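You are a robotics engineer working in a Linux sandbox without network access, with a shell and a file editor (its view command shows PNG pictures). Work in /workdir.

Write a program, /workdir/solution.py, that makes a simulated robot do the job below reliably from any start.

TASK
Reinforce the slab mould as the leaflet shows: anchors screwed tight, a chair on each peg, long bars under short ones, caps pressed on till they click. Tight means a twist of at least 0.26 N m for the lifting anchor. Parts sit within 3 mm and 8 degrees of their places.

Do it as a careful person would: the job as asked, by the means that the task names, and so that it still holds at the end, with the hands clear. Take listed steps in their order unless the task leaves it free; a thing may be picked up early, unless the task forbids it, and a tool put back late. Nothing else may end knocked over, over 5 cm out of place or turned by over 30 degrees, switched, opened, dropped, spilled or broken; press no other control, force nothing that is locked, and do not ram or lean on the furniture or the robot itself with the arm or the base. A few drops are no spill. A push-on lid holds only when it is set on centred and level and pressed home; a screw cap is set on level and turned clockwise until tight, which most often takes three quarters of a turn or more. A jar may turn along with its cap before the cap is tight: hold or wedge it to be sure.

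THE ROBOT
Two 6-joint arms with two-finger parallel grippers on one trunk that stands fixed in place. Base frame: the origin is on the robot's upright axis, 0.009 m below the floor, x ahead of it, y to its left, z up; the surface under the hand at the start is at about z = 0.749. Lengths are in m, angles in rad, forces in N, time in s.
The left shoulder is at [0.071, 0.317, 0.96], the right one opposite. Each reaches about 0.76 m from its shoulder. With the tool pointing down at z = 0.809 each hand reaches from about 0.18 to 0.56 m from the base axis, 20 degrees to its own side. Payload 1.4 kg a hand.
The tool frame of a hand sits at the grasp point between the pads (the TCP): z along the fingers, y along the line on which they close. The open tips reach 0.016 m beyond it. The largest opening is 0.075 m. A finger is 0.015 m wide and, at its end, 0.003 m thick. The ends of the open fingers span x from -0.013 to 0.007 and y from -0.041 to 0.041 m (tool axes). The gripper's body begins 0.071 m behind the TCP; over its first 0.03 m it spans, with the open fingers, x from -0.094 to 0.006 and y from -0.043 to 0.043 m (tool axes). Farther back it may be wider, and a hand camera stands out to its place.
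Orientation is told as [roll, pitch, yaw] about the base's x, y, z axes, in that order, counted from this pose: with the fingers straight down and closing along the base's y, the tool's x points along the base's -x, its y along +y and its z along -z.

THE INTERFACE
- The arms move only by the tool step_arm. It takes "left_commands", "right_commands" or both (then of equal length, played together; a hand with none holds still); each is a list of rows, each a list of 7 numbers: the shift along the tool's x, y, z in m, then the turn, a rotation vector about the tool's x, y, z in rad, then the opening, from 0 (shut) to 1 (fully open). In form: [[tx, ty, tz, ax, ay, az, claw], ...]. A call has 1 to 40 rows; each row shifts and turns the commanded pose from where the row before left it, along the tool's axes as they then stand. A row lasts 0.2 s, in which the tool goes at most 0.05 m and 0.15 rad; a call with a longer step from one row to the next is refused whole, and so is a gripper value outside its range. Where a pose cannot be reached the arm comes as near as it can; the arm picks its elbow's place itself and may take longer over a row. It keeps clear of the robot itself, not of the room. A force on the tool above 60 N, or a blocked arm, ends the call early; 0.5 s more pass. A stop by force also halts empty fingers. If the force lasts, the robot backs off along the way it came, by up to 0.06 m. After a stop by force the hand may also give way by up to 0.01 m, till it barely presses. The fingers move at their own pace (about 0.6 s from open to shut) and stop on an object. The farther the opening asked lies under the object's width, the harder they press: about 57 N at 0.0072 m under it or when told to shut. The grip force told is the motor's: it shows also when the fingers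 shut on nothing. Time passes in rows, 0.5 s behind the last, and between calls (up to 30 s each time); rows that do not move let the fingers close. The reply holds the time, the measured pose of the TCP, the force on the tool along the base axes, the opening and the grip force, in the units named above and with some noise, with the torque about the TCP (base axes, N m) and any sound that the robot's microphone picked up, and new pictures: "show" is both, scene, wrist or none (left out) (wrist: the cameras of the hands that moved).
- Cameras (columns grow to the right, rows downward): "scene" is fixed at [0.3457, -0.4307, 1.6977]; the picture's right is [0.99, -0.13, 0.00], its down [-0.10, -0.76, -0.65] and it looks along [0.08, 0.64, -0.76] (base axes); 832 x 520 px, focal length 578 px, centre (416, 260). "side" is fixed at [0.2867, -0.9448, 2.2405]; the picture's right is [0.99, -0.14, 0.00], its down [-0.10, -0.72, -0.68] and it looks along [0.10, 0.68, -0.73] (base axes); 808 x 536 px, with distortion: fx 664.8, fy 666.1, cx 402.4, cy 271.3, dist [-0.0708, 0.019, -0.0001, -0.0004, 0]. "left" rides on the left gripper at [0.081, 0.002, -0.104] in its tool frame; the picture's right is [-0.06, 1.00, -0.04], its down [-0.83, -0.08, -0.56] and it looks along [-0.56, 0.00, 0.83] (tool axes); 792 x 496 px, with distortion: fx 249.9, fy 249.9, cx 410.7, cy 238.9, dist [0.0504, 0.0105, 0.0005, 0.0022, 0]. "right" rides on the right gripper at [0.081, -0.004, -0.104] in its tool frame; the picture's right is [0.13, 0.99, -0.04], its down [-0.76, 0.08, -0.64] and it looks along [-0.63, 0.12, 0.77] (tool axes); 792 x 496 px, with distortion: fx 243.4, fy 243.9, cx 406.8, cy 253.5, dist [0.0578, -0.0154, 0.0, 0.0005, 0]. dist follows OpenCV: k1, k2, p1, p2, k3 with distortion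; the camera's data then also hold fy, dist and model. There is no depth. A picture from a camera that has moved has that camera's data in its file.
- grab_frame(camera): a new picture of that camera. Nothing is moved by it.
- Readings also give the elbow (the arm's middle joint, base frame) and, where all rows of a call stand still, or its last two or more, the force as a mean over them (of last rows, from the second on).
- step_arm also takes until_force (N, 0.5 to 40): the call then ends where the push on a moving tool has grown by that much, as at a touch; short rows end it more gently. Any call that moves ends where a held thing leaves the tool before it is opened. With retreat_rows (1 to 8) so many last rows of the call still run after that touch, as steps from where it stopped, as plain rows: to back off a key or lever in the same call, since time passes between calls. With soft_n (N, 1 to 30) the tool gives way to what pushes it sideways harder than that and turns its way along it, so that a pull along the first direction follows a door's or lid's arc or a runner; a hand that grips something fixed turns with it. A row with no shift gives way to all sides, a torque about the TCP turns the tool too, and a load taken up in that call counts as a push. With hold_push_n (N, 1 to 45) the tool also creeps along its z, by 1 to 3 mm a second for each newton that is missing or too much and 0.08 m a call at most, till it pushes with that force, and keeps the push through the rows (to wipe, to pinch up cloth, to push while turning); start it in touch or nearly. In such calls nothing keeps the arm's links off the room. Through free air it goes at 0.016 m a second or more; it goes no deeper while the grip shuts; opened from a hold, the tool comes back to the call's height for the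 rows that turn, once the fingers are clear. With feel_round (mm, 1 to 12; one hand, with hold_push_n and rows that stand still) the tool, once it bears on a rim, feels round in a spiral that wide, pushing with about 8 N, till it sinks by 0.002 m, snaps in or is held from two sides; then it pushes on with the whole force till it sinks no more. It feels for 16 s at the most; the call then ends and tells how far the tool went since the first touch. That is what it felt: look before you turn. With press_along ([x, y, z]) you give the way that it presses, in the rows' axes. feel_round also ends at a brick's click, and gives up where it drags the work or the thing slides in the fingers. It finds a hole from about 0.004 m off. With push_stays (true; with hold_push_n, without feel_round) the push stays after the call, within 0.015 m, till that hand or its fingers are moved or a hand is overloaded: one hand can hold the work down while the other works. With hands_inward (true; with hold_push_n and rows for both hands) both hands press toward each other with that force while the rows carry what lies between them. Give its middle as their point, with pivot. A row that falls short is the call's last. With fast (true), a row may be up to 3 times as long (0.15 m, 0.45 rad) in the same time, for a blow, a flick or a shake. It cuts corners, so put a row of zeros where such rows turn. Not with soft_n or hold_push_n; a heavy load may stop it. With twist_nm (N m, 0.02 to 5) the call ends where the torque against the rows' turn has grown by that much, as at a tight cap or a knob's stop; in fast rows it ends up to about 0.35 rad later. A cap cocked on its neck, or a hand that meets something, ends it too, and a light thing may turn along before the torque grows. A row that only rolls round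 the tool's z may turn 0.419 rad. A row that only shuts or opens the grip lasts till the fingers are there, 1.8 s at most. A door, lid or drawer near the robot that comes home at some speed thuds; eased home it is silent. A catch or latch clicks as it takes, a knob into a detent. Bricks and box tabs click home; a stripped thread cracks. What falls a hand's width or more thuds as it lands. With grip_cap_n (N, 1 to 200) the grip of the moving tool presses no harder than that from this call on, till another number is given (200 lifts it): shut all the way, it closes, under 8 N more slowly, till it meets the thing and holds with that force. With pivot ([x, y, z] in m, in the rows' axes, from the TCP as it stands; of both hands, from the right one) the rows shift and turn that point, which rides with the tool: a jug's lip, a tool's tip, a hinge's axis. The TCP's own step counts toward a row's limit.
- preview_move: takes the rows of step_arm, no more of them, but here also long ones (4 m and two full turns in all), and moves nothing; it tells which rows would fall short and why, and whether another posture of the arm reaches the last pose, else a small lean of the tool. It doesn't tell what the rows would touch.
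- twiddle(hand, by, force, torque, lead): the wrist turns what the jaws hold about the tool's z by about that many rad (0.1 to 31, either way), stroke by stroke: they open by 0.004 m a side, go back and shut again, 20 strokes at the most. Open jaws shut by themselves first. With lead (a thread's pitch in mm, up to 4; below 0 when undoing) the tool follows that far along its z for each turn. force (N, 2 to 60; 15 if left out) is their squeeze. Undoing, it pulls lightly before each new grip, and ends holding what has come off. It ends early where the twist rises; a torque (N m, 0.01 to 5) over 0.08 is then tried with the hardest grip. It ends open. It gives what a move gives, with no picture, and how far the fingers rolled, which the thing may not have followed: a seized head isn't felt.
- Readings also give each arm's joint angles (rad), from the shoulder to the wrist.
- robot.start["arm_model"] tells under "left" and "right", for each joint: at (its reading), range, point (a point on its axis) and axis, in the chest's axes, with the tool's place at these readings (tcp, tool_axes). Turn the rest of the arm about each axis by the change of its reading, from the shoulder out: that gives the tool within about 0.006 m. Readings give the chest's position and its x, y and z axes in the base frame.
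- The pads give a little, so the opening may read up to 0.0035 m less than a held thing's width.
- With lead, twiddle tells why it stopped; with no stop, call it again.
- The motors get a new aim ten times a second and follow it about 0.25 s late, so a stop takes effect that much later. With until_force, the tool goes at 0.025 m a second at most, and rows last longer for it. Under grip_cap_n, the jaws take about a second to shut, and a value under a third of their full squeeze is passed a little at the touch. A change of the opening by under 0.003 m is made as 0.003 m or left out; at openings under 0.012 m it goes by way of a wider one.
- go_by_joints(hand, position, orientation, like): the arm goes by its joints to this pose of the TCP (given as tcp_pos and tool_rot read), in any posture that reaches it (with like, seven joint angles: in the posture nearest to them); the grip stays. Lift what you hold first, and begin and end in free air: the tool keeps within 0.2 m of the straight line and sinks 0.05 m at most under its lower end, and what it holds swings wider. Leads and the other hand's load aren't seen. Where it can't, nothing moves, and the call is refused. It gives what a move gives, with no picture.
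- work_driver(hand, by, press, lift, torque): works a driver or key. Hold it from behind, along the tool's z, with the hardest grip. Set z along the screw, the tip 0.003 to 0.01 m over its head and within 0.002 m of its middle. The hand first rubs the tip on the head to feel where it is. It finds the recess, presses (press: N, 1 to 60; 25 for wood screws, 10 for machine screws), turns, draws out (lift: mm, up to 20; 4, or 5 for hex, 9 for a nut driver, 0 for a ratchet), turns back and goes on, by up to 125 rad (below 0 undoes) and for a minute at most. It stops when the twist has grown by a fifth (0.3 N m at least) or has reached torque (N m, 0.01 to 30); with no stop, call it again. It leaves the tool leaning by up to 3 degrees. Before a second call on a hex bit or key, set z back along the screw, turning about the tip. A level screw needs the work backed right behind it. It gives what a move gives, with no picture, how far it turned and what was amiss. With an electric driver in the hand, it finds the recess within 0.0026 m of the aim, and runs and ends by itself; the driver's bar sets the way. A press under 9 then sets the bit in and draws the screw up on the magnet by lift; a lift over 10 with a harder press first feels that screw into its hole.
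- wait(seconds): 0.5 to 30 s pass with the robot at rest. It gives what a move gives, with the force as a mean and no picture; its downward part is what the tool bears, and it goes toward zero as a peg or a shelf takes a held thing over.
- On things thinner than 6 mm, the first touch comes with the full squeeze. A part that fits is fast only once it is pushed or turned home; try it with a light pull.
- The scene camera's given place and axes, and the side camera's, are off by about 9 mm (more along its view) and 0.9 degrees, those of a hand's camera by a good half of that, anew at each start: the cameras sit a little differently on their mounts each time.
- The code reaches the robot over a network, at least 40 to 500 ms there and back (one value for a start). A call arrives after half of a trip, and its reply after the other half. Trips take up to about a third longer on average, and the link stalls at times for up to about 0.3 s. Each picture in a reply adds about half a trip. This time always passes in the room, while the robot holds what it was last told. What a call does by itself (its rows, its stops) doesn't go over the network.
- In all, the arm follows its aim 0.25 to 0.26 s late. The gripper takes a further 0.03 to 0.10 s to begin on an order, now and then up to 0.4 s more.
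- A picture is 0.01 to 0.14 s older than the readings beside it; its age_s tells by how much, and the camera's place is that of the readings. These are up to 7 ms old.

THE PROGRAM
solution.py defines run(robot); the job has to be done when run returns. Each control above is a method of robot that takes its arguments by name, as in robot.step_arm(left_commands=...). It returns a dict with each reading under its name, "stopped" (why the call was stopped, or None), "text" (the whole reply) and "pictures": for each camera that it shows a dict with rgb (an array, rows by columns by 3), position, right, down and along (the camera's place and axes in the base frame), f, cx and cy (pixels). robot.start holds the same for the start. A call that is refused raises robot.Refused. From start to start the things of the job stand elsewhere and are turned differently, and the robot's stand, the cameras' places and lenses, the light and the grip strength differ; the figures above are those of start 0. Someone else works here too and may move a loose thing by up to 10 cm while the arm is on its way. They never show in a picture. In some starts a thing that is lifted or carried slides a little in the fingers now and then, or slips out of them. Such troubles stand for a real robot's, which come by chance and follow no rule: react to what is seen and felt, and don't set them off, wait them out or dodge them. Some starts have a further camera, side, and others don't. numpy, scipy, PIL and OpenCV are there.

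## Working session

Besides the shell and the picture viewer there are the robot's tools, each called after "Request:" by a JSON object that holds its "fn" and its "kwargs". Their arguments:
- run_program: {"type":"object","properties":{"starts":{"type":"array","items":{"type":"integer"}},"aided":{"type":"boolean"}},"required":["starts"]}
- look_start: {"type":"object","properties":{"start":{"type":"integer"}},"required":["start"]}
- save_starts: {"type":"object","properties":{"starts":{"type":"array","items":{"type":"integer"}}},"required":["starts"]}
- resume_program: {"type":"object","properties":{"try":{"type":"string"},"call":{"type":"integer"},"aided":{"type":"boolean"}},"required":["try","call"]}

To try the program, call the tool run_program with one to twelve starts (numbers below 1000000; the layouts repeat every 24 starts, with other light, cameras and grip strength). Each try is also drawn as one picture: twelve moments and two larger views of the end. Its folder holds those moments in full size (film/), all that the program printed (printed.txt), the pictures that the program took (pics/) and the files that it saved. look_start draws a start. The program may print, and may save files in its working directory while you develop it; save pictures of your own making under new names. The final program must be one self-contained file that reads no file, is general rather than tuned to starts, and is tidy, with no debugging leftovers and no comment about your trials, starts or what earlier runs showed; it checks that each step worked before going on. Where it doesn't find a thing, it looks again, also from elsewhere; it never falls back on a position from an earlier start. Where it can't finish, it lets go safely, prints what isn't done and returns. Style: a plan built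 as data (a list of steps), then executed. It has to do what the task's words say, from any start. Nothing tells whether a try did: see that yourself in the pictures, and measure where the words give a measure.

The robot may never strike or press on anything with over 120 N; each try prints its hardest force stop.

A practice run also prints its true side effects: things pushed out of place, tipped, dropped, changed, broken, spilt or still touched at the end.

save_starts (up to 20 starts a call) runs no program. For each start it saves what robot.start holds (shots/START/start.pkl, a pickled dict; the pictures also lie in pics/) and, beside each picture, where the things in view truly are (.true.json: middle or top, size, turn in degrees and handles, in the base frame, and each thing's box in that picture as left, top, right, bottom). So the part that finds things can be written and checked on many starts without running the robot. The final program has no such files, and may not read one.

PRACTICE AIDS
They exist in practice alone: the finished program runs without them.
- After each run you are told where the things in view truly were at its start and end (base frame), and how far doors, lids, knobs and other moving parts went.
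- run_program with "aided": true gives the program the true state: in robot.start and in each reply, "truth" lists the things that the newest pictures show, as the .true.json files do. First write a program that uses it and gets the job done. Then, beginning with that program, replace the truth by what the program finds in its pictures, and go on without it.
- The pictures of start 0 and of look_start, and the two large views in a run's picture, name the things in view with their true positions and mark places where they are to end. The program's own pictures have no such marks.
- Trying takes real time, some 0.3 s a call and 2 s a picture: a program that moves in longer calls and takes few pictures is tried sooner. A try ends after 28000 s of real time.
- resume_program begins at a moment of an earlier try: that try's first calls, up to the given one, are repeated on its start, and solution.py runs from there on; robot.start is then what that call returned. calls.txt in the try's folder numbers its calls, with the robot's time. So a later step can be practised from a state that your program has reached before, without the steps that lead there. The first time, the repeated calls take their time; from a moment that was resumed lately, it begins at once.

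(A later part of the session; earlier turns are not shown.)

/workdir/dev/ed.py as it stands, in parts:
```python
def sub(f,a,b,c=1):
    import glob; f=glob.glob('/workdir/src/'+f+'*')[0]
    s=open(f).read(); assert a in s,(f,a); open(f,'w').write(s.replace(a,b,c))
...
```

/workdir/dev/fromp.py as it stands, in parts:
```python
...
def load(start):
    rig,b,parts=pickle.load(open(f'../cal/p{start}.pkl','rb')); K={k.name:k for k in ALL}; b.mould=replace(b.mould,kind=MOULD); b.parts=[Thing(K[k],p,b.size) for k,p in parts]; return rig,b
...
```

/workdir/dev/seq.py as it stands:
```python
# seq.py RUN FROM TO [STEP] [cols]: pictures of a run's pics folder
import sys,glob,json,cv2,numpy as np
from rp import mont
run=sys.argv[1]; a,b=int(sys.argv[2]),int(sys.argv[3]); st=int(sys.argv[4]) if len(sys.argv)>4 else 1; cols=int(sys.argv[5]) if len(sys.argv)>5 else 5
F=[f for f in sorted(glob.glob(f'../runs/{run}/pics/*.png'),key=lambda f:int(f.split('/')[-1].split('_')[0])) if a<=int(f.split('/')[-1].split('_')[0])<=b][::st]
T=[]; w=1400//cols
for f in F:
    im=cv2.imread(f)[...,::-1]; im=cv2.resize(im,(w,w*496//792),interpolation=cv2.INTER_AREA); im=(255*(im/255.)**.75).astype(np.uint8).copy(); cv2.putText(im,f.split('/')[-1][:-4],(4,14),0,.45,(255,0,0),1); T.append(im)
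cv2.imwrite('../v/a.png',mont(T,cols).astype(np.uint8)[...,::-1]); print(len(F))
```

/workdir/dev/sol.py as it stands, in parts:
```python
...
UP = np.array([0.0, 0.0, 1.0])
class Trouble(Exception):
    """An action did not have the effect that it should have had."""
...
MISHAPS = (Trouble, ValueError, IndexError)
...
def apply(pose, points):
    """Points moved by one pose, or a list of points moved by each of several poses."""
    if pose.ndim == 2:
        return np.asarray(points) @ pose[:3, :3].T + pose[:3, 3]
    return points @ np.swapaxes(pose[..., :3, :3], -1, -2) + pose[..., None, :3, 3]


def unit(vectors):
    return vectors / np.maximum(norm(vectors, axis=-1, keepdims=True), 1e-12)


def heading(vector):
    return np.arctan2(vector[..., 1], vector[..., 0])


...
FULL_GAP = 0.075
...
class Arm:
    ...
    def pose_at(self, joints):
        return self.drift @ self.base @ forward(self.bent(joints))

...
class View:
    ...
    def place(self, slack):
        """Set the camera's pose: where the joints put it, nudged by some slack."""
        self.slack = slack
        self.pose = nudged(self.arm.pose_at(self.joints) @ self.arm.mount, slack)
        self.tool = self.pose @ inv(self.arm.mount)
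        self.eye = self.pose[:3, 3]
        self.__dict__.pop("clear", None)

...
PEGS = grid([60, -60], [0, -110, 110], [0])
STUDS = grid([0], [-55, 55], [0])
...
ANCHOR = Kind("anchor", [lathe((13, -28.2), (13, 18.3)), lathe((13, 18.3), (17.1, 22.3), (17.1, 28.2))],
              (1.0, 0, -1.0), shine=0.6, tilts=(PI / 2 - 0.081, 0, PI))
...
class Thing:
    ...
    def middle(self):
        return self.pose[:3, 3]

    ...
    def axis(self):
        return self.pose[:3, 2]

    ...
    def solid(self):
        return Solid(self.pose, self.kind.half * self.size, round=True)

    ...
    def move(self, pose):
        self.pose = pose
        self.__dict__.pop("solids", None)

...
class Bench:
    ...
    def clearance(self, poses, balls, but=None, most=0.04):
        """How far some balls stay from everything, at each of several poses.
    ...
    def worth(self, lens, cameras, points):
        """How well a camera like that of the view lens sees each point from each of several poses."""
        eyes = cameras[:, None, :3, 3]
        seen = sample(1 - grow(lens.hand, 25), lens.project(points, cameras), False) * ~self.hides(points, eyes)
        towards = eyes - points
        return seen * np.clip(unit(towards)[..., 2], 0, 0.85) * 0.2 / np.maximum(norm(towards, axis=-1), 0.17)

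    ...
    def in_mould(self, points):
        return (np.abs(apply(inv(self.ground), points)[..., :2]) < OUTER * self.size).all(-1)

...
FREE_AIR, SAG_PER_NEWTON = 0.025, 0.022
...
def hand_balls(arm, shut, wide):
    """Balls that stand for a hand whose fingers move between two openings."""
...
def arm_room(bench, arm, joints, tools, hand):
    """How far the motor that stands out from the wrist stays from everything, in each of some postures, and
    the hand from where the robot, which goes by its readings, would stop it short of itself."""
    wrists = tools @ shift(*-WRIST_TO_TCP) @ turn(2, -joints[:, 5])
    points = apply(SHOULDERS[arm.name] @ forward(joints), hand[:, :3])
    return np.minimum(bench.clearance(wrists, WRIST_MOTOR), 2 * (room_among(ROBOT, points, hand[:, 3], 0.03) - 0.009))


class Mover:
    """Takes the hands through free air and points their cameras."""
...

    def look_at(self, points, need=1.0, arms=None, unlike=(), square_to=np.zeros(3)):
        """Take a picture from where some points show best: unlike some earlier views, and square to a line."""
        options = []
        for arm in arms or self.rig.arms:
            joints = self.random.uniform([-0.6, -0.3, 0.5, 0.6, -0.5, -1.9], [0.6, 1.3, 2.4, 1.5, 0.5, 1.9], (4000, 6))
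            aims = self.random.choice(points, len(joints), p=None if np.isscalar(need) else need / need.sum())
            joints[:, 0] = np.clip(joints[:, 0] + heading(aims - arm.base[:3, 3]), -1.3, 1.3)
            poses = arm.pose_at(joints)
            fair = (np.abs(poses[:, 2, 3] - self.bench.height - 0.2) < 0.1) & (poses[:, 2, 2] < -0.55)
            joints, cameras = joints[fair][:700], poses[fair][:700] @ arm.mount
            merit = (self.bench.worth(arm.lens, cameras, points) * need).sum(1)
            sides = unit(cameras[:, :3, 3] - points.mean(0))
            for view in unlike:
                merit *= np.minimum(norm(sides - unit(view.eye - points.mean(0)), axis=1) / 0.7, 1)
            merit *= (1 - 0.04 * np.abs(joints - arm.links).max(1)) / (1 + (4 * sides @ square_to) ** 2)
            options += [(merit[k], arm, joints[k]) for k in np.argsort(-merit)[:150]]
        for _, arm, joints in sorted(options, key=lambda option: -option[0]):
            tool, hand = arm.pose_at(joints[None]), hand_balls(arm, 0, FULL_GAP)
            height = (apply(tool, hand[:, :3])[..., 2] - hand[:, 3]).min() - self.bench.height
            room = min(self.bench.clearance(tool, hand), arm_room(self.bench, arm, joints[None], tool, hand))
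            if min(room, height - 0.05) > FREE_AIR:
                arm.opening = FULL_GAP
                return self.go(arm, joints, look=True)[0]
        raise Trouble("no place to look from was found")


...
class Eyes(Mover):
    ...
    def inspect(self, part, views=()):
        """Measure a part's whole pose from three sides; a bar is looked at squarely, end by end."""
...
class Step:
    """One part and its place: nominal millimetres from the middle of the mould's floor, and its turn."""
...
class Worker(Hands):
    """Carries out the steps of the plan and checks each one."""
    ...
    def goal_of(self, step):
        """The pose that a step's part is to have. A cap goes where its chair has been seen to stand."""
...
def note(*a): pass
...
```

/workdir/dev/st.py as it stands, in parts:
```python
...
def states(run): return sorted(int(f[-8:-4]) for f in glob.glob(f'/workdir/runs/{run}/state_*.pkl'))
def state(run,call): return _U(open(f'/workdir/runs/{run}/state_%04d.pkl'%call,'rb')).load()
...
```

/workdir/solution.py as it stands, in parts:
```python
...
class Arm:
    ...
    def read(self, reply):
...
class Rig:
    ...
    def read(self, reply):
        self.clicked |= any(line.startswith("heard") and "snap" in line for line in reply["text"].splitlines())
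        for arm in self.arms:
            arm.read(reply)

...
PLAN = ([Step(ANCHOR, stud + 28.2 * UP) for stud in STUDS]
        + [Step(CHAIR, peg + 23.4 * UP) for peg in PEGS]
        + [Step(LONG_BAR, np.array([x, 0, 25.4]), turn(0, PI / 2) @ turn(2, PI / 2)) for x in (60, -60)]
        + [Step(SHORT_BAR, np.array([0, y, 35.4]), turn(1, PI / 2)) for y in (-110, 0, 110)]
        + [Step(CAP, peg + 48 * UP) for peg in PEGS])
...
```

```bash
cd /workdir && cat src/z_debug.py; grep -n "DEBUG" src/s*.py | cut -c1-230; cat dev/st.py; cat dev/x_drop.py
```

```text
import pickle as _pk, time as _time, sys as _sys, types as _types, traceback as _tb, io as _io
_G = {'n': 0, 'notes': open('notes.txt', 'w'), 'tiles': 0}
def note(*a):
    f = lambda x: '[' + ' '.join('%.3g' % v if abs(v) < 1 and np.abs(x).max() < 1.5 else '%.1f' % v for v in np.round(np.ravel(x), 3)) + ']' if isinstance(x, np.ndarray) else '%.2f' % x if isinstance(x, float) else str(x)
    print(_G['n'], *map(f, a), file=_G['notes'], flush=True)
def show(view, thing, mask, S=200):
    import os; os.makedirs('tiles', exist_ok=True)
    pts = view.outline(thing.pieces, mask)[0]; uv = np.clip(view.project(np.vstack(thing.pieces) if thing.kind not in BARS or not len(pts) else pts), 0, [792, 496]); c = (uv.max(0) + uv.min(0)) / 2; k = S / ((uv.max(0) - uv.min(0)).max() * 1.3 + 16)
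    im = cv2.warpAffine(view.rgb, np.array([[k, 0, S / 2 - k * c[0]], [0, k, S / 2 - k * c[1]]]), (S, S), flags=cv2.INTER_CUBIC); im = (255 * (im / 255.) ** .7).astype(np.uint8)
    for u in view.project(pts)[::2]: cv2.circle(im, tuple(np.round(((u - c) * k + S / 2) * 16).astype(int).tolist()), 4, (0, 255, 255), -1, 8, 4)
    cv2.putText(im, '%d %.2f' % (_G['n'], thing.match), (2, 12), 0, .45, (255, 0, 0)); _G['tiles'] += 1
    cv2.imwrite('tiles/%04d_%03d.png' % (_G['n'], _G['tiles']), im[..., ::-1])
class _P(_pk.Pickler):
    def persistent_id(s, o):
        if isinstance(o, _Spy): return '_spy'
        if isinstance(o, Kind): return o.name.upper().replace(' ', '_')
        if isinstance(o, type) and globals().get(o.__name__) is o and o.__module__ == Rig.__module__: return o.__name__
class _U(_pk.Unpickler):
    def persistent_load(s, i): return _G.get('spy') if i == '_spy' else globals()[i]
class _Spy:
    def __init__(s, robot):
        s._r = robot; s.start = robot.start; s.Refused = robot.Refused; s.f = open('log.pkl', 'wb'); s.keep('start', {}, robot.start); _G['spy'] = s
    def keep(s, name, k, r):
        if isinstance(r, dict):
            for l in r['text'].splitlines():
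                if not l.startswith(('t:', 'left_', 'right_', 'chest', 'left joints', 'right joints')) and l.strip(): note('TEXT', name, l[:230])
            r = dict(r, pictures={c: dict(v, rgb=cv2.imencode('.jpg', v['rgb'], [cv2.IMWRITE_JPEG_QUALITY, 96, cv2.IMWRITE_JPEG_SAMPLING_FACTOR, cv2.IMWRITE_JPEG_SAMPLING_FACTOR_444])[1]) for c, v in (r.get('pictures') or {}).items()})
        else: note('REFUSED', name, r[:200])
        _pk.dump((name, k, r), s.f); s.f.flush()
    def __getattr__(s, name):
        def call(**k):
            _G['n'] += 1
            try: r = getattr(s._r, name)(**k)
            except s.Refused as e: s.keep(name, k, str(e)); raise
            s.keep(name, k, r); return r
        return call
_do, _prepare, _run = Worker.do, prepare, run
def _do2(self, step):
    note('STEP', len(self.bench.fixed), step, 'cpu', _time.process_time())
    for a in self.rig.arms: a.lens.__dict__.pop('features', None); a.lens.hand; a.lens.rgb = np.broadcast_to(np.uint8(0), (1, 1, 3))
    with open('state_%04d.pkl' % _G['n'], 'wb') as f: _P(f).dump(self)
    if len(self.bench.fixed) >= _G.get('until', 99): raise Trouble('debug end')
    return _do(self, step)
Worker.do = _do2
def prepare(rig, *a):
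    if 'resume' not in _G: return _prepare(rig, *a)
    w = _U(open(_G['resume'], 'rb')).load(); _G['n'] = int(_G['resume'][-8:-4]); rig.__dict__.update(w.rig.__dict__); w.rig = rig; rig.clicked = False; w.done = dict(zip(PLAN, w.bench.fixed)); w.jostled = False; w.seatings = dict.fromkeys(PLAN, 0); w.planner.origins = []
    return w
def run(robot):
    spy = _Spy(robot)
    if 'resume' in _G: Rig.__init__ = lambda s, r: None
    try: _run(spy)
    except Exception: note('CRASH', [(f.name, f.lineno) for f in _tb.extract_tb(_sys.exc_info()[2])][2:], repr(_sys.exc_info()[1])); print('CRASH', repr(_sys.exc_info()[1])[:80])
src/s4_calibration.py:188:        self.stats = (len(points), np.median(norm(miss, axis=1)), np.bincount(cameras[norm(miss, axis=1) < 0.004], minlength=count))  # DEBUG
src/s6_finding.py:215:            note("face", facing, norm(view.eye - cap.middle), float(shade)) if shade < 0.8 and abs(facing) > 0.7 and cap.match > 0.5 else None  # DEBUG
src/s8b_hands.py:44:            note("end", np.sign(way.sum()), slope, rise, (miss + 0.003 * max(-slope, 1.5 * slope)) * 1e3 * np.sign(way.sum()))  # DEBUG
src/s8b_hands.py:71:        note("register", seen.match, seen.seen, difference(seen.pose, view.tool) * 1e3)  # DEBUG
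src/s8b_hands.py:91:        note("sight", part.kind.name, seen.match, seen.seen, difference(part.pose, seen.pose) * 1e3)  # DEBUG
src/s8b_hands.py:92:        show(view, seen, sights[0][1])  # DEBUG
src/s8b_hands.py:111:        note("inspect", part.kind.name, seen.match, seen.seen, difference(part.pose, seen.pose) * 1e3)  # DEBUG
src/s8b_hands.py:112:        for view, mask in sights: show(view, seen, mask)  # DEBUG
src/s8b_hands.py:136:        note("hold", arm.gap * 1e3, seen.match, seen.seen, difference(arm.hold, inv(view.tool) @ seen.pose) * 1e3)  # DEBUG
src/s8b_hands.py:137:        show(view, seen, sights[0][1])  # DEBUG
src/s8b_hands.py:164:        note("servo", push, difference(tool, arm.tool) * 1e3, arm.force)  # DEBUG
src/s8b_hands.py:230:            note("TUG", wiggle, arm.force, difference(start, arm.tool) * 1e3, arm.gap * 1e3)  # DEBUG
src/s8b_hands.py:248:        note("drag", touch.drag * 1e3, (arm.tool - tool)[:3, 3] * 1e3)  # DEBUG
src/s8b_hands.py:268:        note("shove", touch.drag * 1e3, (arm.tool - tool)[:3, 3] * 1e3, len(joints), len(steps))  # DEBUG
src/s8b_hands.py:282:        note("take", arm.gap / part.size)  # DEBUG
src/s8b_hands.py:339:            note("seat", miss * 1e3)  # DEBUG
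src/s8b_hands.py:371:            note("twist", turned(), arm.torque)  # DEBUG
src/s8b_hands.py:374:        note("stroke", len(path), turned(), arm.torque, arm.force, (arm.tool - tools[-1])[:3, 3] * 1e3, bool(stop))  # DEBUG
src/s8b_hands.py:382:        note("pull", (arm.tool - tool)[:3, 3] * 1e3, arm.force)  # DEBUG
src/s8b_hands.py:444:        note("press", self.rig.clicked, arm.force, norm((forward(arm.command) - forward(arm.motors))[:3, 3]))  # DEBUG
src/s9_job.py:90:                note("search", [k.name for k in kinds], [(d.kind.name, round(float(d.match), 2)) for d in doubtful[:3]])  # DEBUG
src/s9_job.py:136:        note("ASIDE" if touch.part not in parts else "ODD" if not touch.drag.any() else "SHOVE" if touch.stick else "PUSH", touch.cost, touch.arm.name, touch.part.middle, touch.arm.joints_for(touch.tool), touch.d
src/s9_job.py:147:        note("LEG", (leg.grasp.arm if leg.grasp else self.rig.carrier).name, leg.cost, leg.target is goal, leg.grasp and leg.grasp.part.middle, leg.target[:3, 3])  # DEBUG
src/s9_job.py:155:            note("AWAY", leg.cost, leg.target[:3, 2:].T)  # DEBUG
src/s9_job.py:200:        note("SITS", part.kind.name, -misfit(part, self.goal_of(step)).reshape(2, 3) @ self.bench.ground[:3, :3] * 1e3)  # DEBUG
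src/s9_job.py:286:                note("TROUBLE", mishap, "" if isinstance(mishap, Trouble) else ("CRASH", [(f.name, f.lineno) for f in __import__("traceback").extract_tb(mishap.__traceback__)]))  # DEBUG
from rp import *
class _U(pickle.Unpickler):
    def persistent_load(s,i): return None if i=='_spy' else getattr(sol,i)
def states(run): return sorted(int(f[-8:-4]) for f in glob.glob(f'/workdir/runs/{run}/state_*.pkl'))
def state(run,call): return _U(open(f'/workdir/runs/{run}/state_%04d.pkl'%call,'rb')).load()
def views_of(run,a=0,b=9999):
    """(call, worker at step start, worker at step end, view)"""
    S=states(run); w=nx=None
    for i,(n,k,r) in enumerate(log(run)):
        if i>b: return
        if w and isinstance(r,dict):
            w.rig.read(r)
            for arm in w.rig.arms:
                if i>=a and arm.name in r['pictures']: arm.drift=np.eye(4); yield i,w,nx,View(arm,dec(r)['pictures'][arm.name])
        if i in S and (S[-1]==i or S[S.index(i)+1]>=a): w=state(run,i); nx=state(run,S[S.index(i)+1]) if i!=S[-1] else None


# stress test: let parts fall on the way down to their places
class _End(BaseException): pass
_go, _do3, _run3, _call = Mover.go, Worker.do, run, _Spy.__getattr__
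def _go2(self, arm, goal, look=False):
    k = PLAN.index(self.to_do[0]) if hasattr(self, 'done') and self.to_do else -1
    if not (arm.held and k in _G['drops'] and norm((arm.pose_at(goal) @ arm.hold - self.goal_of(PLAN[k]))[:2, 3]) < 0.025): return _go(self, arm, goal, look)
    _G['drops'].remove(k); self.park([o for o in self.rig.arms if o is not arm]); self.rig.command(arm, arm.command); arm.drift, arm.bias = np.eye(4), np.zeros(6)
    path = [arm.command] + self.route(arm, goal); f = max(_G['rng'].uniform(0.4, 1), 1 - 0.04 / norm((arm.pose_at(path[-1]) - arm.pose_at(path[-2]))[:3, 3])); path[-1] = path[-2] + f * (path[-1] - path[-2]); path[-1][0] += _G['rng'].normal(0, 0.02)
    self.follow(arm, path[1:]); note('DROP', arm.held.kind.name, (arm.tool @ arm.hold - self.goal_of(PLAN[k]))[:3, 3] * 1e3)
    arm.opening = arm.gap + 0.012; self.rig.play({arm: [arm.command]}, rest=3); arm.opening = 0; self.follow(arm, [arm.command], rest=3)
    return self.follow(arm, [goal], look=look)
Mover.go = _go2
def _do4(self, step):
    _G['began'] = _G['n']; return _do3(self, step)
Worker.do = _do4
def _call2(s, name):
    if _G['n'] - _G.get('began', 0) > 300 or _G['n'] > 1500: raise _End()
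    return _call(s, name)
_Spy.__getattr__ = _call2
def run(robot):
    rng = _G['rng'] = np.random.default_rng(int(robot.start['pictures']['left']['rgb'].sum())); pick = lambda a, b, n: list(rng.choice(np.arange(a, b), n, replace=False))
    _G['drops'] = pick(0, 2, 1) + pick(16, 19, 1); note('DROPS', _G['drops'])
    try: _run3(robot)
    except _End: print('budget')
```

```bash
cd /workdir && for f in runs/*/notes.txt; do r=$(echo $f | cut -d/ -f2); awk -v r=$r '/ DROP /{d=$1} / STEP /{st=$4} / take /{t=$1; g=$3} /held thing/{ if (!d || $1-d>4) print r, st, "call",$1, "since take", $1-t, "gap", g}' $f; done; grep -h "held thing" runs/*/notes.txt | sed 's/^[0-9]* //' | cut -c1-200 | sort | uniq -c | sort -rn | head -12
```

```text
026_start245 anchor call 44 since take 44 gap 
026_start245 anchor call <run_path>.Trouble: since take 0 gap 
027_start245 anchor call 45 since take 3 gap 25.50
028_start263 anchor call 153 since take 4 gap 32.66
028_start269 anchor call 43 since take 3 gap 25.61
036_start316 anchor call 158 since take 1 gap 33.88
037_start326 anchor call 85 since take 1 gap 25.21
039_start338 short call 693 since take 3 gap 8.90
039_start354 anchor call 232 since take 3 gap 33.89
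039_start354 anchor call 288 since take 1 gap 33.89
039_start354 chair call 499 since take 3 gap 30.82
039_start354 chair call 594 since take 1 gap 30.50
039_start357 anchor call 293 since take 1 gap 33.82
039_start357 anchor call 331 since take 1 gap 34.35
040_start361 chair call 339 since take 6 gap 30.87
040_start364 long call 488 since take 3 gap 9.13
042_start393 anchor call 66 since take 3 gap 34.19
042_start398 anchor call 187 since take 1 gap 25.51
042_start398 short call 604 since take 1 gap 9.10
044_start357 anchor call 195 since take 3 gap 34.54
044_start357 short call 624 since take 1 gap 8.64
044_start402 short call 647 since take 3 gap 9.21
044_start402 short call 666 since take 3 gap 8.89
044_start402 short call 693 since take 8 gap 9.21
044_start402 short call 712 since take 3 gap 9.21
044_start402 short call 733 since take 3 gap 9.21
044_start404 anchor call 104 since take 3 gap 34.02
045_start402 short call 656 since take 9 gap 9.21
045_start402 short call 681 since take 9 gap 8.89
046_start402 short call 670 since take 26 gap 9.21
052_start405 short call 560 since take 1 gap 8.85
052_start407 anchor call 228 since take 3 gap 34.51
052_start407 anchor call 271 since take 1 gap 34.32
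052_start409 anchor call 282 since take 1 gap 33.84
052_start412 anchor call 63 since take 1 gap 34.25
053_start412 anchor call 88 since take 1 gap 34.02
053_start414 anchor call 69 since take 3 gap 33.78
055_start489 anchor call 232 since take 3 gap 25.43
055_start495 anchor call 62 since take 1 gap 25.26
055_start495 anchor call 195 since take 3 gap 33.84
055_start497 anchor call 241 since take 1 gap 33.82
      9 TEXT step_arm stopped in row 7 (left hand): the held thing left the tool; the commanded pose is now the measured one
      5 TEXT step_arm stopped in row 7 (right hand): the held thing left the tool; the commanded pose is now the measured one
      4 TEXT step_arm stopped in row 10 (left hand): the held thing left the tool; the commanded pose is now the measured one
      2 TEXT step_arm stopped in row 6 (right hand): the held thing left the tool; the commanded pose is now the measured one
      2 TEXT step_arm stopped in row 5 (left hand): the held thing left the tool; the commanded pose is now the measured one
      2 TEXT step_arm stopped in row 4 (left hand): the held thing left the tool; the commanded pose is now the measured one
      2 TEXT step_arm stopped in row 20 (right hand): the held thing left the tool; the commanded pose is now the measured one
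      1 TEXT step_arm stopped in row 6 (left hand): the held thing left the tool; the commanded pose is now the measured one
      1 TEXT step_arm stopped in row 5 (right hand): the held thing left the tool; the commanded pose is now the measured one
      1 TEXT step_arm stopped in row 40 (right hand): the held thing left the tool; the commanded pose is now the measured one
      1 TEXT step_arm stopped in row 4 (right hand): the held thing left the tool; the commanded pose is now the measured one
      1 TEXT step_arm stopped in row 36 (right hand): the held thing left the tool; the commanded pose is now the measured one
```

```bash
cd /workdir/dev && cat f.sh; cat rp.py | head -40; cat t97.py; ls ../runs | grep -E "^03[5-9]|^04|^05" | tr '\n' ' '; grep -n "INNER\b.*=\|WALL_HEIGHT.*=" ../src/s*.py | head -4
```

```text
#!/bin/bash
# f.sh 242:AN 260:CH ...
export OMP_NUM_THREADS=1 OPENBLAS_NUM_THREADS=1; cd /workdir/dev
echo $@ | xargs -n1 -P2 bash -c 'ONLY=${0#*:} python3 fake.py ${0%:*} $V 2>&1' | tr -s ' ' | cut -c1-330
import sys,pickle,time,os,glob
import sol
from sol import *
np.set_printoptions(precision=4,suppress=True,linewidth=170)
def log(run):
    f=open(f'/workdir/runs/{run}/log.pkl','rb')
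    while 1:
        try: n,k,r=pickle.load(f)
        except Exception: return
        yield n,k,r
def dec(r): return dict(r,pictures={c:dict(v,rgb=cv2.imdecode(v['rgb'],1)) for c,v in r['pictures'].items()})
class End(BaseException): pass
class Replay:
    class Refused(Exception): pass
    def __init__(s,run): s.it=log(run); s.start=dec(next(s.it)[2]); s.n=0
    def __getattr__(s,name):
        def call(**k):
            try: n,k0,r=next(s.it)
            except StopIteration: raise End()
            s.n+=1; assert n==name,(s.n,n,name)
            if isinstance(r,str): raise s.Refused(r)
            return dec(r)
        return call
def save(im,name='a'): cv2.imwrite(f'/workdir/v/{name}.png',np.clip(im,0,255).astype(np.uint8)[...,::-1] if im.ndim==3 else np.clip(im,0,255).astype(np.uint8))
def mont(T,cols):
    T=[np.dstack([t]*3) if t.ndim==2 else t for t in T]; H=max(t.shape[0] for t in T);W=max(t.shape[1] for t in T); M=np.zeros((H*((len(T)+cols-1)//cols),W*cols,3),np.float32)
    for i,t in enumerate(T): M[i//cols*H:i//cols*H+t.shape[0],i%cols*W:i%cols*W+t.shape[1]]=t
    return M
def tile(view,things,S=300,mask=None,gamma=.7,pad=1.25):
    pts=np.vstack([view.outline(t.pieces,view.clear if mask is None else mask)[0] for t in things]); 
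    uv=view.project(np.vstack(things[0].pieces)); uv=np.clip(uv,0,[792,496]); c=(uv.max(0)+uv.min(0))/2; k=S/((uv.max(0)-uv.min(0)).max()*pad+6)
    im=cv2.warpAffine(view.rgb,np.array([[k,0,S/2-k*c[0]],[0,k,S/2-k*c[1]]]),(S,S),flags=cv2.INTER_CUBIC); im=(255*(im/255.)**gamma).astype(np.uint8)
    for u in view.project(pts): cv2.circle(im,tuple(np.round(((u-c)*k+S/2)*16).astype(int).tolist()),8 if k>2 else 1,(0,255,255),-1,8,4)
    return im
def photo(sights,cells,normal=UP,power=2):
    tot=0;w=1e-9
    for v,m in sights:
        px=v.project(cells); t=v.eye-cells; s=sample(m,px,False)*(0.3*np.maximum(t@normal,0)/(t**2).sum(-1))**power; tot=tot+v.colour(px)*s[...,None]; w=w+s
    return tot/w[...,None]
def ruled(im,n):
from st import *
from multiprocessing import Pool
R='036_start312 052_start409 053_start410 039_start339 052_start412 053_start412 053_start413 053_start414 053_start415 040_start368 042_start393 042_start394 042_start395 042_start396 037_start325 042_start397 042_start398 042_start399 042_start400 044_start401 044_start402 044_start403 044_start404 052_start405 052_start406 052_start407'.split()
def f(a):
    r,k=a; S=states(r)
    if len(S)<=k: return ''
    w=state(r,S[k]); w.planner.origins=[]; w.planner.failed=[]; b=w.bench; t=time.process_time()
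    parts=[p for p in b.loose if p.kind is ANCHOR]
    if not parts: return ''
    goal=w.goal_of(PLAN[k]); leg=w.planner.next_leg(parts,goal)
    p=leg.target[:3,3]
    return '%s/%d %.1f %s %.0fs'%(r[-3:],k,leg.cost,'goal' if leg.target is goal else 'M' if b.in_mould(p) else 'out%.0f'%(-w.planner.limits.distance(p)*100),time.process_time()-t)
if __name__=='__main__':
    with Pool(4) as p: print(' | '.join(x for x in p.map(f,[(r,k) for r in R for k in (0,1)]) if x))
035_start270 035_start280 035_start281 036_start312 036_start313 036_start314 036_start315 036_start316 036_start317 036_start318 036_start319 036_start320 036_start321 036_start322 036_start323 037_start324 037_start325 037_start326 037_start327 037_start328 037_start329 037_start330 037_start331 037_start332 037_start333 037_start334 037_start335 038_start332 039_start338 039_start339 039_start343 039_start354 039_start356 039_start357 040_start360 040_start361 040_start364 040_start365 040_start368 040_start371 040_start378 041_start371 042_start393 042_start394 042_start395 042_start396 042_start397 042_start398 042_start399 042_start400 043_start397 044_start314 044_start357 044_start397 044_start401 044_start402 044_start403 044_start404 045_start402 046_start402 047_start405 047_start406 047_start407 047_start408 047_start409 047_start410 047_start411 048_start411 049_start403 050_start412 050_start413 050_start414 050_start415 050_start416 050_start417 050_start418 052_start405 052_start406 052_start407 052_start408 052_start409 052_start412 052_start414 053_start408 053_start409 053_start410 053_start412 053_start413 053_start414 053_start415 055_start489 055_start491 055_start493 055_start495 055_start497 055_start499 055_start500 056_start419 056_start420 056_start421 056_start422 056_start423 056_start424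 056_start425 ../src/s5_things.py:92:PEG_HEIGHT, STUD_HEIGHT, FLOOR_HEIGHT, WALL_HEIGHT = 8.2, 9.2, 21, 62.4
../src/s5_things.py:93:INNER, OUTER = np.array([120, 170]), np.array([138, 188])
```

```bash
cd /workdir/dev && cat sol.py | head -5; ls -la sol.py; cat > t99.py <<'E'
from st import *
R=[f'036_start{s}' for s in range(312,324)]+[f'037_start{s}' for s in range(324,336)]+['053_start414','055_start493']
for r in R:
    try:
        S=states(r); w=state(r,S[0]); b=w.bench
    except Exception as e: print(r,e); continue
    G=inv(b.ground)
    print(r[-3:],int(r[-3:])%24,'mould',(b.mould.middle[:2]*1e3).round(),' '.join('(%.0f,%.0f h%.0f)'%(*apply(G,p.middle)[:2]*1e3,np.degrees(heading(G[:3,:3]@p.axis))) for p in b.parts if p.kind is ANCHOR),'minx others %.0f'%min(apply(G,p.middle)[0]*1e3 for p in b.parts if p.kind is not ANCHOR))
E
python t99.py
```

```text
"""Reinforce the slab mould: anchors, chairs, long bars, short bars, caps.

The hand cameras survey the bench and calibrate the arms. The job is then laid out as a list
of steps. Each step plans its grasps and regrasps, seats one part and checks the result.
Lengths are in metres, angles in radians, and poses are 4 x 4 matrices.
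-rw-r--r-- 1 agent agent 128608 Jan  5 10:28 sol.py
312 0 mould [411. 413.] (-40,-473 h161) (91,-325 h57) minx others -185
313 1 mould [391. 252.] (-63,-292 h93) (47,-395 h-35) minx others -196
314 2 mould [459.  49.] (168,-107 h-143) (140,-291 h136) minx others -164
315 3 mould [403. 105.] (-33,-454 h-169) (-143,-327 h20) minx others -175
316 4 mould [ 532. -160.] (-130,-463 h-107) (-195,-207 h141) minx others -158
317 5 mould [401.  -6.] (117,-319 h-95) (-176,-495 h97) minx others -176
318 6 mould [449. 160.] (-117,-410 h-60) (213,-195 h7) minx others -187
319 7 mould [429. 373.] (-79,-380 h-35) (82,-287 h23) minx others -200
320 8 mould [444.  -1.] (185,9 h-9) (-208,5 h22) minx others -146
321 9 mould [ 390. -260.] (226,-170 h180) (-24,-486 h97) minx others -150
322 10 mould [403.  73.] (-12,-340 h20) (-59,-493 h29) minx others -194
036_start323 list index out of range
324 12 mould [405.  27.] (64,-354 h-71) (-74,-230 h164) minx others -192
325 13 mould [ 475. -194.] (-128,-418 h173) (-204,-56 h-58) minx others -175
326 14 mould [447.  63.] (201,-357 h42) (47,-242 h51) minx others -121
327 15 mould [403. 253.] (191,-153 h-5) (205,-80 h-100) minx others -172
328 16 mould [405. 197.] (-12,-394 h-6) (284,-256 h-35) minx others -176
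329 17 mould [504.  93.] (175,-370 h-66) (-134,-447 h105) minx others -202
330 18 mould [500. 123.] (45,-318 h61) (-42,-278 h-17) minx others -175
331 19 mould [408. 292.] (-168,-267 h-89) (-94,-352 h169) minx others -173
332 20 mould [499. 103.] (-186,-65 h178) (-188,-120 h-145) minx others -178
037_start333 list index out of range
334 22 mould [393. 360.] (72,-331 h-29) (-40,-243 h-126) minx others -196
335 23 mould [397.  25.] (-152,-448 h74) (-152,-223 h-180) minx others -180
414 6 mould [450. 160.] (-116,-411 h-61) (214,-195 h7) minx others -187
493 13 mould [ 475. -194.] (-128,-418 h173) (-204,-57 h-59) minx others -175
```

```bash
cd /workdir/dev && ls ../runs/056_start419/pics | grep -c png; ls ../runs/056_start419/pics | sort -n | tail -1; ls ../runs/056_start419/film; python seq.py 056_start419 680 830 1 7
```

```text
263
1107_left.png
00_0s.png
01_72s.png
02_116s.png
03_205s.png
04_341s.png
05_539s.png
06_740s.png
07_1034s.png
08_1281s.png
09_1582s.png
10_1852s.png
11_2229s.png
39
```

View /workdir/v/a.png

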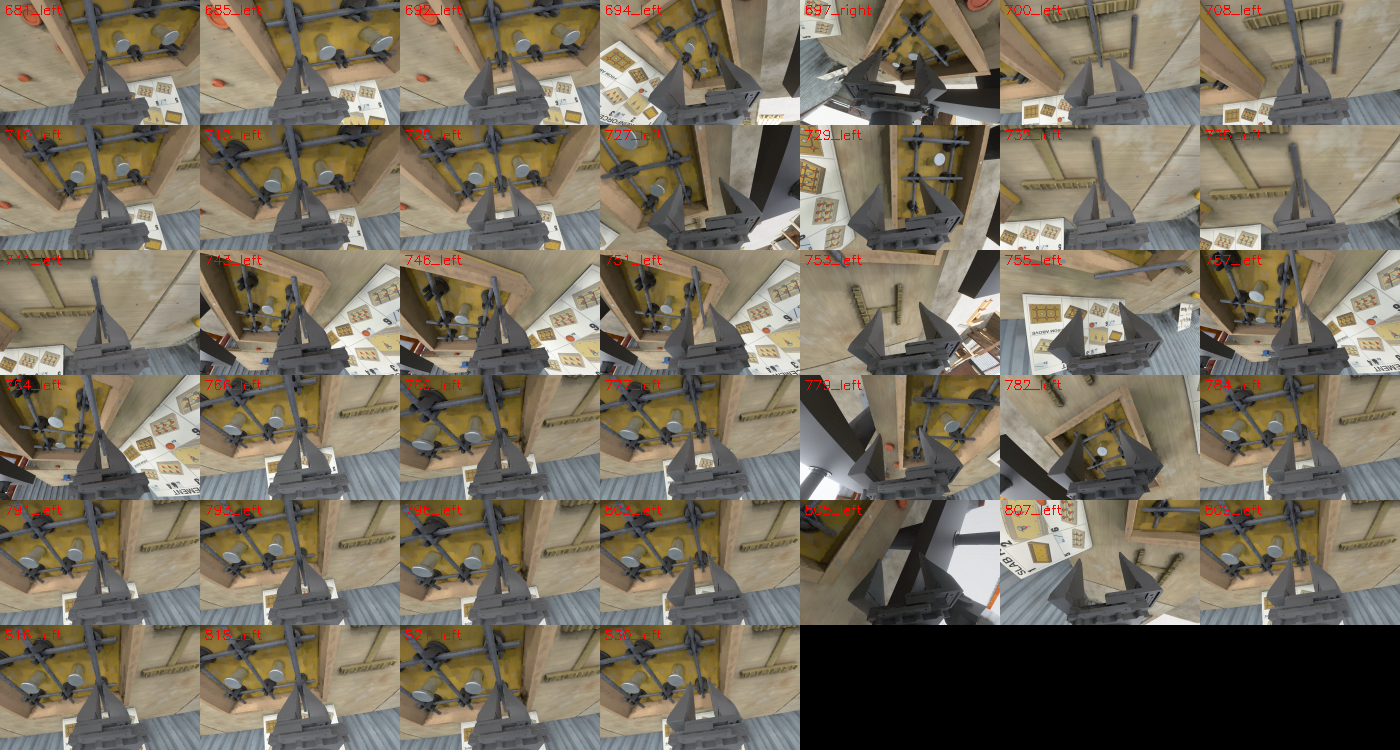

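```bash
cd /workdir/dev && python seq.py 056_start419 803 900 1 6; grep -n "def worth" -A22 ../src/s6_finding.py ../src/s5_things.py | cut -d- -f3- | cut -c1-125
```

```text
26
../src/s6_finding.py:114:    def worth(self, lens, cameras, points):
        """How well a camera like that of the view lens sees each point from each of several poses."""
        eyes = cameras[:, None, :3, 3]
        seen = sample(1 - grow(lens.hand, 25), lens.project(points, cameras), False) * ~self.hides(points, eyes)
        towards = eyes - points
        return seen * np.clip(unit(towards)[..., 2], 0, 0.85) * 0.2 / np.maximum(norm(towards, axis=-1), 0.17)

    def unhidden(self, view, thing=None, but=None):
        """Mask of a view without the known parts and whatever else hides a thing, or the bench top."""
        solids = self.solids(but)
        if thing is None:
            pieces = [self.stand] + [solid.corners for solid in solids + self.walls]
        else:
            corners = thing.solid.corners
            level = corners[:, 2].min()
            solids += [solid for solid in self.walls + [self.leaflet] if solid.hides(corners, view.eye).any()]
            pieces = [np.maximum(solid.corners, [-np.inf, -np.inf, level]) for solid in solids
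                      if solid.corners[:, 2].max() > level + 0.002]
        return view.clear & (1 - grow(view.cover(pieces), 2))

    def sights(self, views, thing, count, but=None):
        """The views that show a thing best and from different sides, each with its mask."""
        points, ranked = thing.spine, []
```

View /workdir/v/a.png

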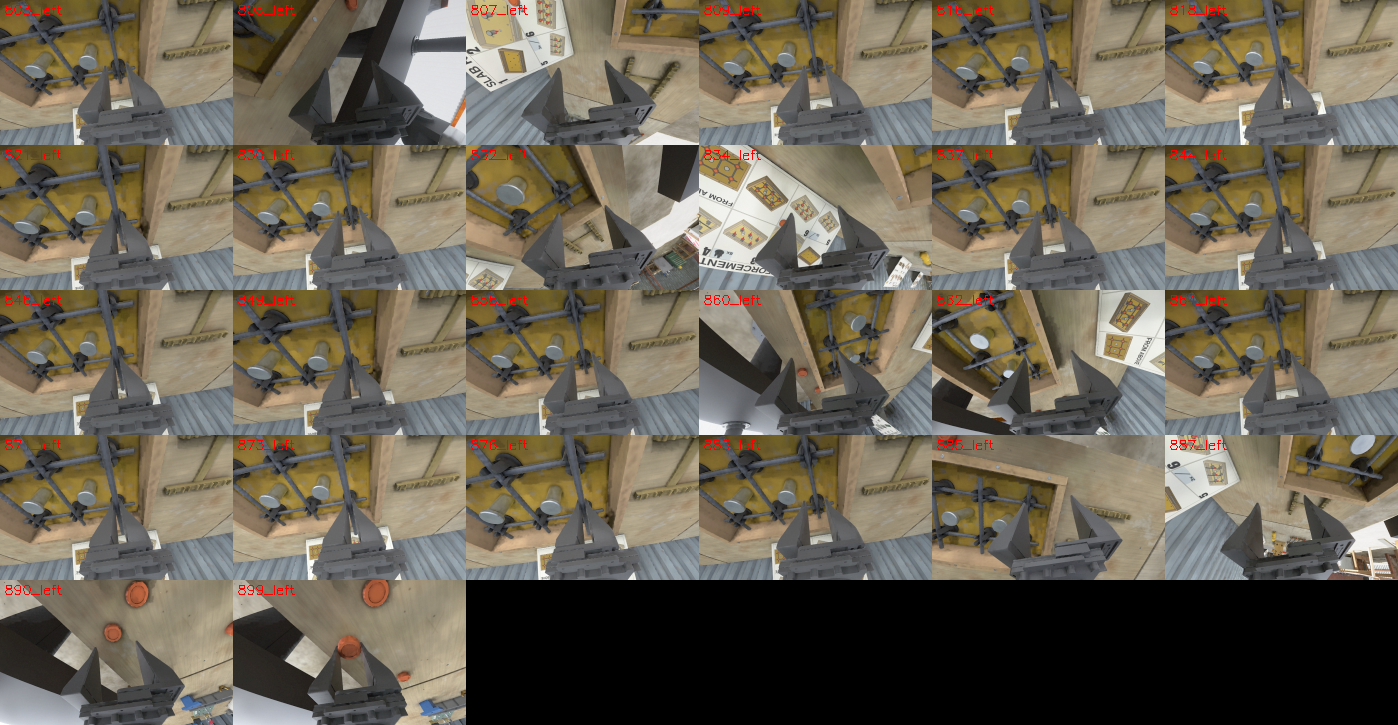

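```bash
cd /workdir && cat build.sh dev/ed.py; cd dev; cat > t100.py <<'E'
from st import *
from multiprocessing import Pool
R='042_start393 042_start394 042_start395 042_start396 042_start398 042_start399 042_start400 044_start401 044_start403 044_start404 052_start405 052_start406 052_start407 037_start325'.split()
def pick(self, points, square_to, power, n, unlike=()):
    options=[]
    for arm in self.rig.arms:
        joints = self.random.uniform([-0.6, -0.3, 0.5, 0.6, -0.5, -1.9], [0.6, 1.3, 2.4, 1.5, 0.5, 1.9], (4000*n, 6))
        aims = self.random.choice(points, len(joints))
        joints[:, 0] = np.clip(joints[:, 0] + heading(aims - arm.base[:3, 3]), -1.3, 1.3)
        poses = arm.pose_at(joints)
        fair = (np.abs(poses[:, 2, 3] - self.bench.height - 0.2) < 0.1) & (poses[:, 2, 2] < -0.55)
        joints, cameras = joints[fair][:700*n], poses[fair][:700*n] @ arm.mount
        merit = (self.bench.worth(arm.lens, cameras, points)).sum(1)
        sides = unit(cameras[:, :3, 3] - points.mean(0))
        merit *= (1 - 0.04 * np.abs(joints - arm.links).max(1)) / (1 + (4 * sides @ square_to) ** 2)
        c=-(sides * cameras[:, :3, 2]).sum(1)
        merit *= np.clip(c,0,0.85)**power
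        pegs=(self.bench.worth(arm.lens,cameras,apply(self.bench.mould.pose,(np.vstack([PEGS,STUDS])+30*UP)*self.bench.size))>0).sum(1)
        options += [(merit[k], arm, joints[k],(np.degrees(np.arccos(c[k])),abs(sides[k]@square_to),norm(cameras[k,:3,3]-points.mean(0)),pegs[k],joints[k,2])) for k in np.argsort(-merit)[:150]]
    for _, arm, joints,info in sorted(options, key=lambda option: -option[0]):
        tool, hand = arm.pose_at(joints[None]), hand_balls(arm, 0, FULL_GAP)
        height = (apply(tool, hand[:, :3])[..., 2] - hand[:, 3]).min() - self.bench.height
        room = min(self.bench.clearance(tool, hand), arm_room(self.bench, arm, joints[None], tool, hand))
        if min(room, height - 0.05) > FREE_AIR: return info
def f(r):
    S=states(r); w=state(r,S[-1]); out=[]
    for bar in [p for p in w.bench.fixed if p.kind in BARS]:
        for end in np.split(bar.solid.corners,2):
            out.append([pick(w,end[::6],bar.axis,p,n) for p,n in ((0,1),(3,1),(3,2),(5,2))])
    return out
if __name__=='__main__':
    with Pool(4) as p: A=np.array(sum(p.map(f,R),[]))
    print(A.shape)
    for k in range(4):
        print(k,' | '.join(n+' '+' '.join('%.2f'%v for v in np.quantile(A[:,k,i],[.02,.1,.5,.9,.98])) for i,n in enumerate(['angle','slope','dist','pegs','elbow'])))
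E
OMP_NUM_THREADS=1 python t100.py
```

```text
#!/bin/bash
# build.sh [final] | [resume RUN CALL [UNTIL]] | [until N] | [extra files]
cd /workdir; cat src/s[0-9]*.py > dev/sol.py
if [ "$1" = final ]; then grep -v "# DEBUG" dev/sol.py > solution.py
else cat dev/sol.py src/z_debug.py > solution.py
  if [ "$1" = resume ]; then printf "_G.update(resume='/workdir/runs/%s/state_%04d.pkl', until=%s)\n" $2 $3 ${4:-99} >> solution.py
  elif [ "$1" = until ]; then echo "_G['until']=$2" >> solution.py
  elif [ -n "$1" ]; then cat $@ >> solution.py; fi
fi
printf "\ndef note(*a): pass\ndef show(*a): pass\n" >> dev/sol.py; python3 -m py_compile solution.py
def sub(f,a,b,c=1):
    import glob; f=glob.glob('/workdir/src/'+f+'*')[0]
    s=open(f).read(); assert a in s,(f,a); open(f,'w').write(s.replace(a,b,c))
def between(f,a,b,new):
    import glob; f=glob.glob('/workdir/src/'+f+'*')[0]
    s=open(f).read(); i=s.index(a); j=s.index(b,i+1) if b else len(s); open(f,'w').write(s[:i]+new+s[j:])
(130, 4, 5)
0 angle 9.64 24.32 36.81 45.86 51.49 | slope 0.00 0.01 0.04 0.09 0.13 | dist 0.16 0.17 0.19 0.22 0.25 | pegs 0.00 0.00 4.00 6.00 7.00 | elbow 0.52 0.60 1.20 1.93 2.18
1 angle 10.21 17.11 27.09 34.80 38.37 | slope 0.00 0.00 0.04 0.09 0.11 | dist 0.16 0.17 0.20 0.24 0.28 | pegs 1.00 1.00 4.00 5.00 6.42 | elbow 0.56 0.71 1.25 1.78 2.08
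2 angle 12.79 18.80 28.90 33.42 34.94 | slope 0.00 0.01 0.03 0.08 0.11 | dist 0.17 0.18 0.20 0.23 0.25 | pegs 0.00 1.00 3.00 6.00 6.00 | elbow 0.54 0.69 1.23 1.93 2.13
3 angle 11.89 18.62 28.42 32.53 33.78 | slope 0.00 0.01 0.04 0.09 0.13 | dist 0.16 0.17 0.20 0.23 0.25 | pegs 0.00 1.00 4.00 6.00 7.00 | elbow 0.54 0.69 1.23 1.88 2.22
```

```bash
cd /workdir/dev && python - <<'E'
from ed import *
sub('s7','''    def look_at(self, points''','''    def framing(self, arm, cameras, spot):
        """How well some camera poses frame a spot: near the picture's middle and, in the mould, with pegs to go by."""
        pegs = apply(self.bench.mould.pose, (PEGS + 20 * UP) * self.bench.size)
        marks = (self.bench.worth(arm.lens, cameras, pegs) > 0).sum(1) * self.bench.in_mould(spot)
        ahead = (unit(spot - cameras[:, :3, 3]) * cameras[:, :3, 2]).sum(1)
        return np.clip(ahead, 0, 0.85) ** 3 * (1 + np.minimum(marks, 3))

    def look_at(self, points''')
sub('s7','''            sides = unit(cameras[:, :3, 3] - points.mean(0))
''','''            if np.isscalar(need):
                merit *= self.framing(arm, cameras, points.mean(0))
            sides = unit(cameras[:, :3, 3] - points.mean(0))
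''')
E
cat > x_bars.py <<'E'


_fr = Mover.framing
def _do5(self, step):
    bars = [p for p in self.bench.fixed if p.kind in BARS]
    for st, bar in list(self.done.items()):
        if bar.kind not in BARS: continue
        p0 = bar.pose.copy(); goal = self.goal_of(st); ax = bar.axis * np.sign(bar.axis.sum()); out = {0: [], 1: []}
        for rep in range(5):
            for new in (0, 1):
                Mover.framing = _fr if new else (lambda *a: 1)
                bar.move(p0); note('VARIANT', new, st)
                try: self.inspect(bar); out[new].append(round(float((bar.middle - goal[:3, 3]) @ ax * 1e3), 1))
                except MISHAPS as e: out[new].append(str(e)[:20])
        bar.move(p0); print(st, 'old', out[0], 'new', out[1])
    raise Trouble('end')
Worker.do = _do5
Step.__str__ = lambda s: f"{s.place[0]:.0f},{s.place[1]:.0f}"
E
cd ..; grep -n "def in_mould" -A3 src/s6*; ls runs/052_start406 runs/052_start407 | grep state | tr '\n' ' '; grep -E "SITS (long|short)| STEP 13" runs/052_start406/notes.txt | cut -c1-90
```

```text
153:    def in_mould(self, points):
154-        return (np.abs(apply(inv(self.ground), points)[..., :2]) < OUTER * self.size).all(-1)
155-
156-    def dropped(self, points):
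state_0057.pkl state_0190.pkl state_0334.pkl state_0354.pkl state_0375.pkl state_0395.pkl state_0415.pkl state_0435.pkl state_0478.pkl state_0503.pkl state_0575.pkl state_0667.pkl state_0693.pkl state_0756.pkl state_0778.pkl state_0802.pkl state_0826.pkl state_0857.pkl state_0886.pkl state_0052.pkl state_0157.pkl 503 SITS long bar [-0.2 -0.3 -1.2 -7.5 -0.0 4.9]
541 SITS long bar [0.1 -0.1 -0.9 4.6 0.0 3.5]
575 SITS long bar [0.0 0.2 -0.8 -3.4 0.0 2.3]
606 SITS long bar [-0.1 0.7 -0.6 2.0 0.0 0.9]
612 SITS long bar [-1.5 0.4 1.6 -6.2 0.0 -9.1]
667 SITS short bar [0.687 -0.747 -0.033 -0 1.5 1.5]
693 SITS short bar [-0.1 -0.4 -0.1 -0.0 7.4 1.9]
725 SITS short bar [0.2 -0.6 -1.5 -0.0 0.0 -3.1]
731 SITS short bar [1.1 -1.1 -0.3 -0.0 8.1 -3.4]
756 SITS short bar [0.5 0.4 -1.1 0.0 3.8 -0.9]
756 STEP 13 cap at 60, 0 mm cpu 164.98
```

```bash
cd /workdir && f=$(ls shots/*/pics/*scene.true.json | head -1); python - <<E
import json
d=json.load(open('$f'))
d=d if isinstance(d,list) else d.get('things',d)
for t in d:
    if any(k in str(t) for k in ('slab','mould','short','long')): print(str(t)[:330])
E
```

```text
{'name': 'short ribbed bar', 'centre': [0.307, 0.817, 0.771], 'size': [0.011, 0.011, 0.226], 'yaw': -76.0, 'tilt': 90, 'foot_top_z': [0.765, 0.777], 'box': [312, 128, 395, 150]}
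{'name': 'short ribbed bar', 'centre': [0.319, 0.773, 0.771], 'size': [0.011, 0.011, 0.226], 'yaw': -76.0, 'tilt': 90, 'foot_top_z': [0.765, 0.777], 'box': [316, 138, 401, 160]}
{'name': 'short ribbed bar', 'centre': [0.33, 0.716, 0.771], 'size': [0.011, 0.011, 0.226], 'yaw': -76.0, 'tilt': 90, 'foot_top_z': [0.764, 0.778], 'box': [320, 151, 407, 174]}
{'name': 'long ribbed bar', 'centre': [0.339, 0.692, 0.771], 'size': [0.011, 0.011, 0.333], 'yaw': -76.0, 'tilt': 90, 'foot_top_z': [0.765, 0.777], 'box': [302, 153, 431, 186]}
{'name': 'long ribbed bar', 'centre': [0.35, 0.648, 0.771], 'size': [0.011, 0.011, 0.333], 'yaw': -76.0, 'tilt': 90, 'foot_top_z': [0.765, 0.777], 'box': [306, 191, 317, 198]}
```

```bash
cd /workdir && python - <<'E'
s=open('dev/x_bars.py').read()
s=s.replace("""    for st, bar in list(self.done.items()):
        if bar.kind not in BARS: continue
""","""    for bar in bars:
        st = min((s for s in PLAN if s.kind is bar.kind), key=lambda s: norm(self.goal_of(s)[:3, 3] - bar.middle))
""")
open('dev/x_bars.py','w').write(s)
E
./build.sh resume 052_start406 756 && cat dev/x_bars.py >> solution.py && python -m py_compile solution.py
```

```text
(no output)
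```

Request:
{"fn": "resume_program", "kwargs": {"try": "052_start406", "call": 756}}

```text
start 406: the program ran to its end; ended at 2483 s after 307 calls; force stops 0; side effects: none; picture: runs/057_start406/film.png
truly, at the start (base frame, m): bar chair middle [0.639, 0.213, 0.76], turned -109.0 degrees; bar chair middle [0.707, 0.104, 0.76], turned 52.0 degrees; bar chair middle [0.381, -0.096, 0.76], turned 9.0 degrees; bar chair middle [0.359, -0.004, 0.76], turned 84.0 degrees; bar chair middle [0.325, -0.116, 0.76], turned -149.0 degrees; bar chair middle [0.558, 0.171, 0.76], turned -65.0 degrees; short ribbed bar middle [0.329, 0.765, 0.757], turned -81.0 degrees; short ribbed bar middle [0.335, 0.726, 0.757], turned -81.0 degrees; short ribbed bar middle [0.342, 0.686, 0.757], turned -81.0 degrees; long ribbed bar middle [0.348, 0.645, 0.757], turned -81.0 degrees; long ribbed bar middle [0.354, 0.607, 0.757], turned -81.0 degrees; chair cap middle [0.653, -0.082, 0.744], turned -102.0 degrees; chair cap middle [0.458, 0.093, 0.744], turned -118.0 degrees; chair cap middle [0.321, 0.078, 0.744], turned -44.0 degrees; chair cap middle [0.3, -0.024, 0.744], turned 2.0 degrees; chair cap middle [0.709, 0.01, 0.744], turned -35.0 degrees
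truly, at the end (base frame, m): bar chair middle [0.351, 0.24, 0.781], turned -171.0 degrees; bar chair middle [0.317, 0.459, 0.781], turned 9.0 degrees; bar chair middle [0.47, 0.259, 0.781], turned 99.0 degrees; bar chair middle [0.453, 0.369, 0.781], turned 9.0 degrees; bar chair middle [0.436, 0.477, 0.781], turned 99.0 degrees; bar chair middle [0.333, 0.35, 0.781], turned -81.0 degrees; short ribbed bar middle [0.394, 0.359, 0.792], turned -81.0 degrees; short ribbed bar middle [0.412, 0.249, 0.792], turned -81.0 degrees; short ribbed bar middle [0.377, 0.469, 0.792], turned -81.0 degrees; long ribbed bar middle [0.334, 0.351, 0.782], turned -171.0 degrees; long ribbed bar middle [0.453, 0.368, 0.782], turned -171.0 degrees; chair cap middle [0.653, -0.082, 0.744], turned -102.0 degrees; chair cap middle [0.458, 0.093, 0.744], turned -118.0 degrees; chair cap middle [0.321, 0.078, 0.744], turned -44.0 degrees; chair cap middle [0.3, -0.024, 0.744], turned 2.0 degrees; chair cap middle [0.709, 0.01, 0.744], turned -35.0 degrees
-60,0 old [1.0, 0.7, 0.8, 0.9, 1.2] new [1.0, 0.7, 1.0, 0.6, 1.2]
60,0 old [-0.2, -0.3, -0.2, -0.4, -0.6] new [-0.7, -0.1, -0.2, -0.3, -0.1]
0,0 old [0.0, 0.7, 0.4, 0.3, 0.2] new [0.2, 0.2, 0.1, 0.3, -0.0]
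0,-110 old [0.7, 0.8, 1.2, 0.9, 0.5] new [0.8, 1.1, 1.1, 0.7, 0.8]
0,110 old [0.9, 0.7, 0.9, 1.1, 0.5] new [1.0, 1.0, 0.8, 1.0, 0.4]
Stopped: end. Not done: 60,0; 60,-110; 60,110; -60,0; -60,-110; -60,110.
```

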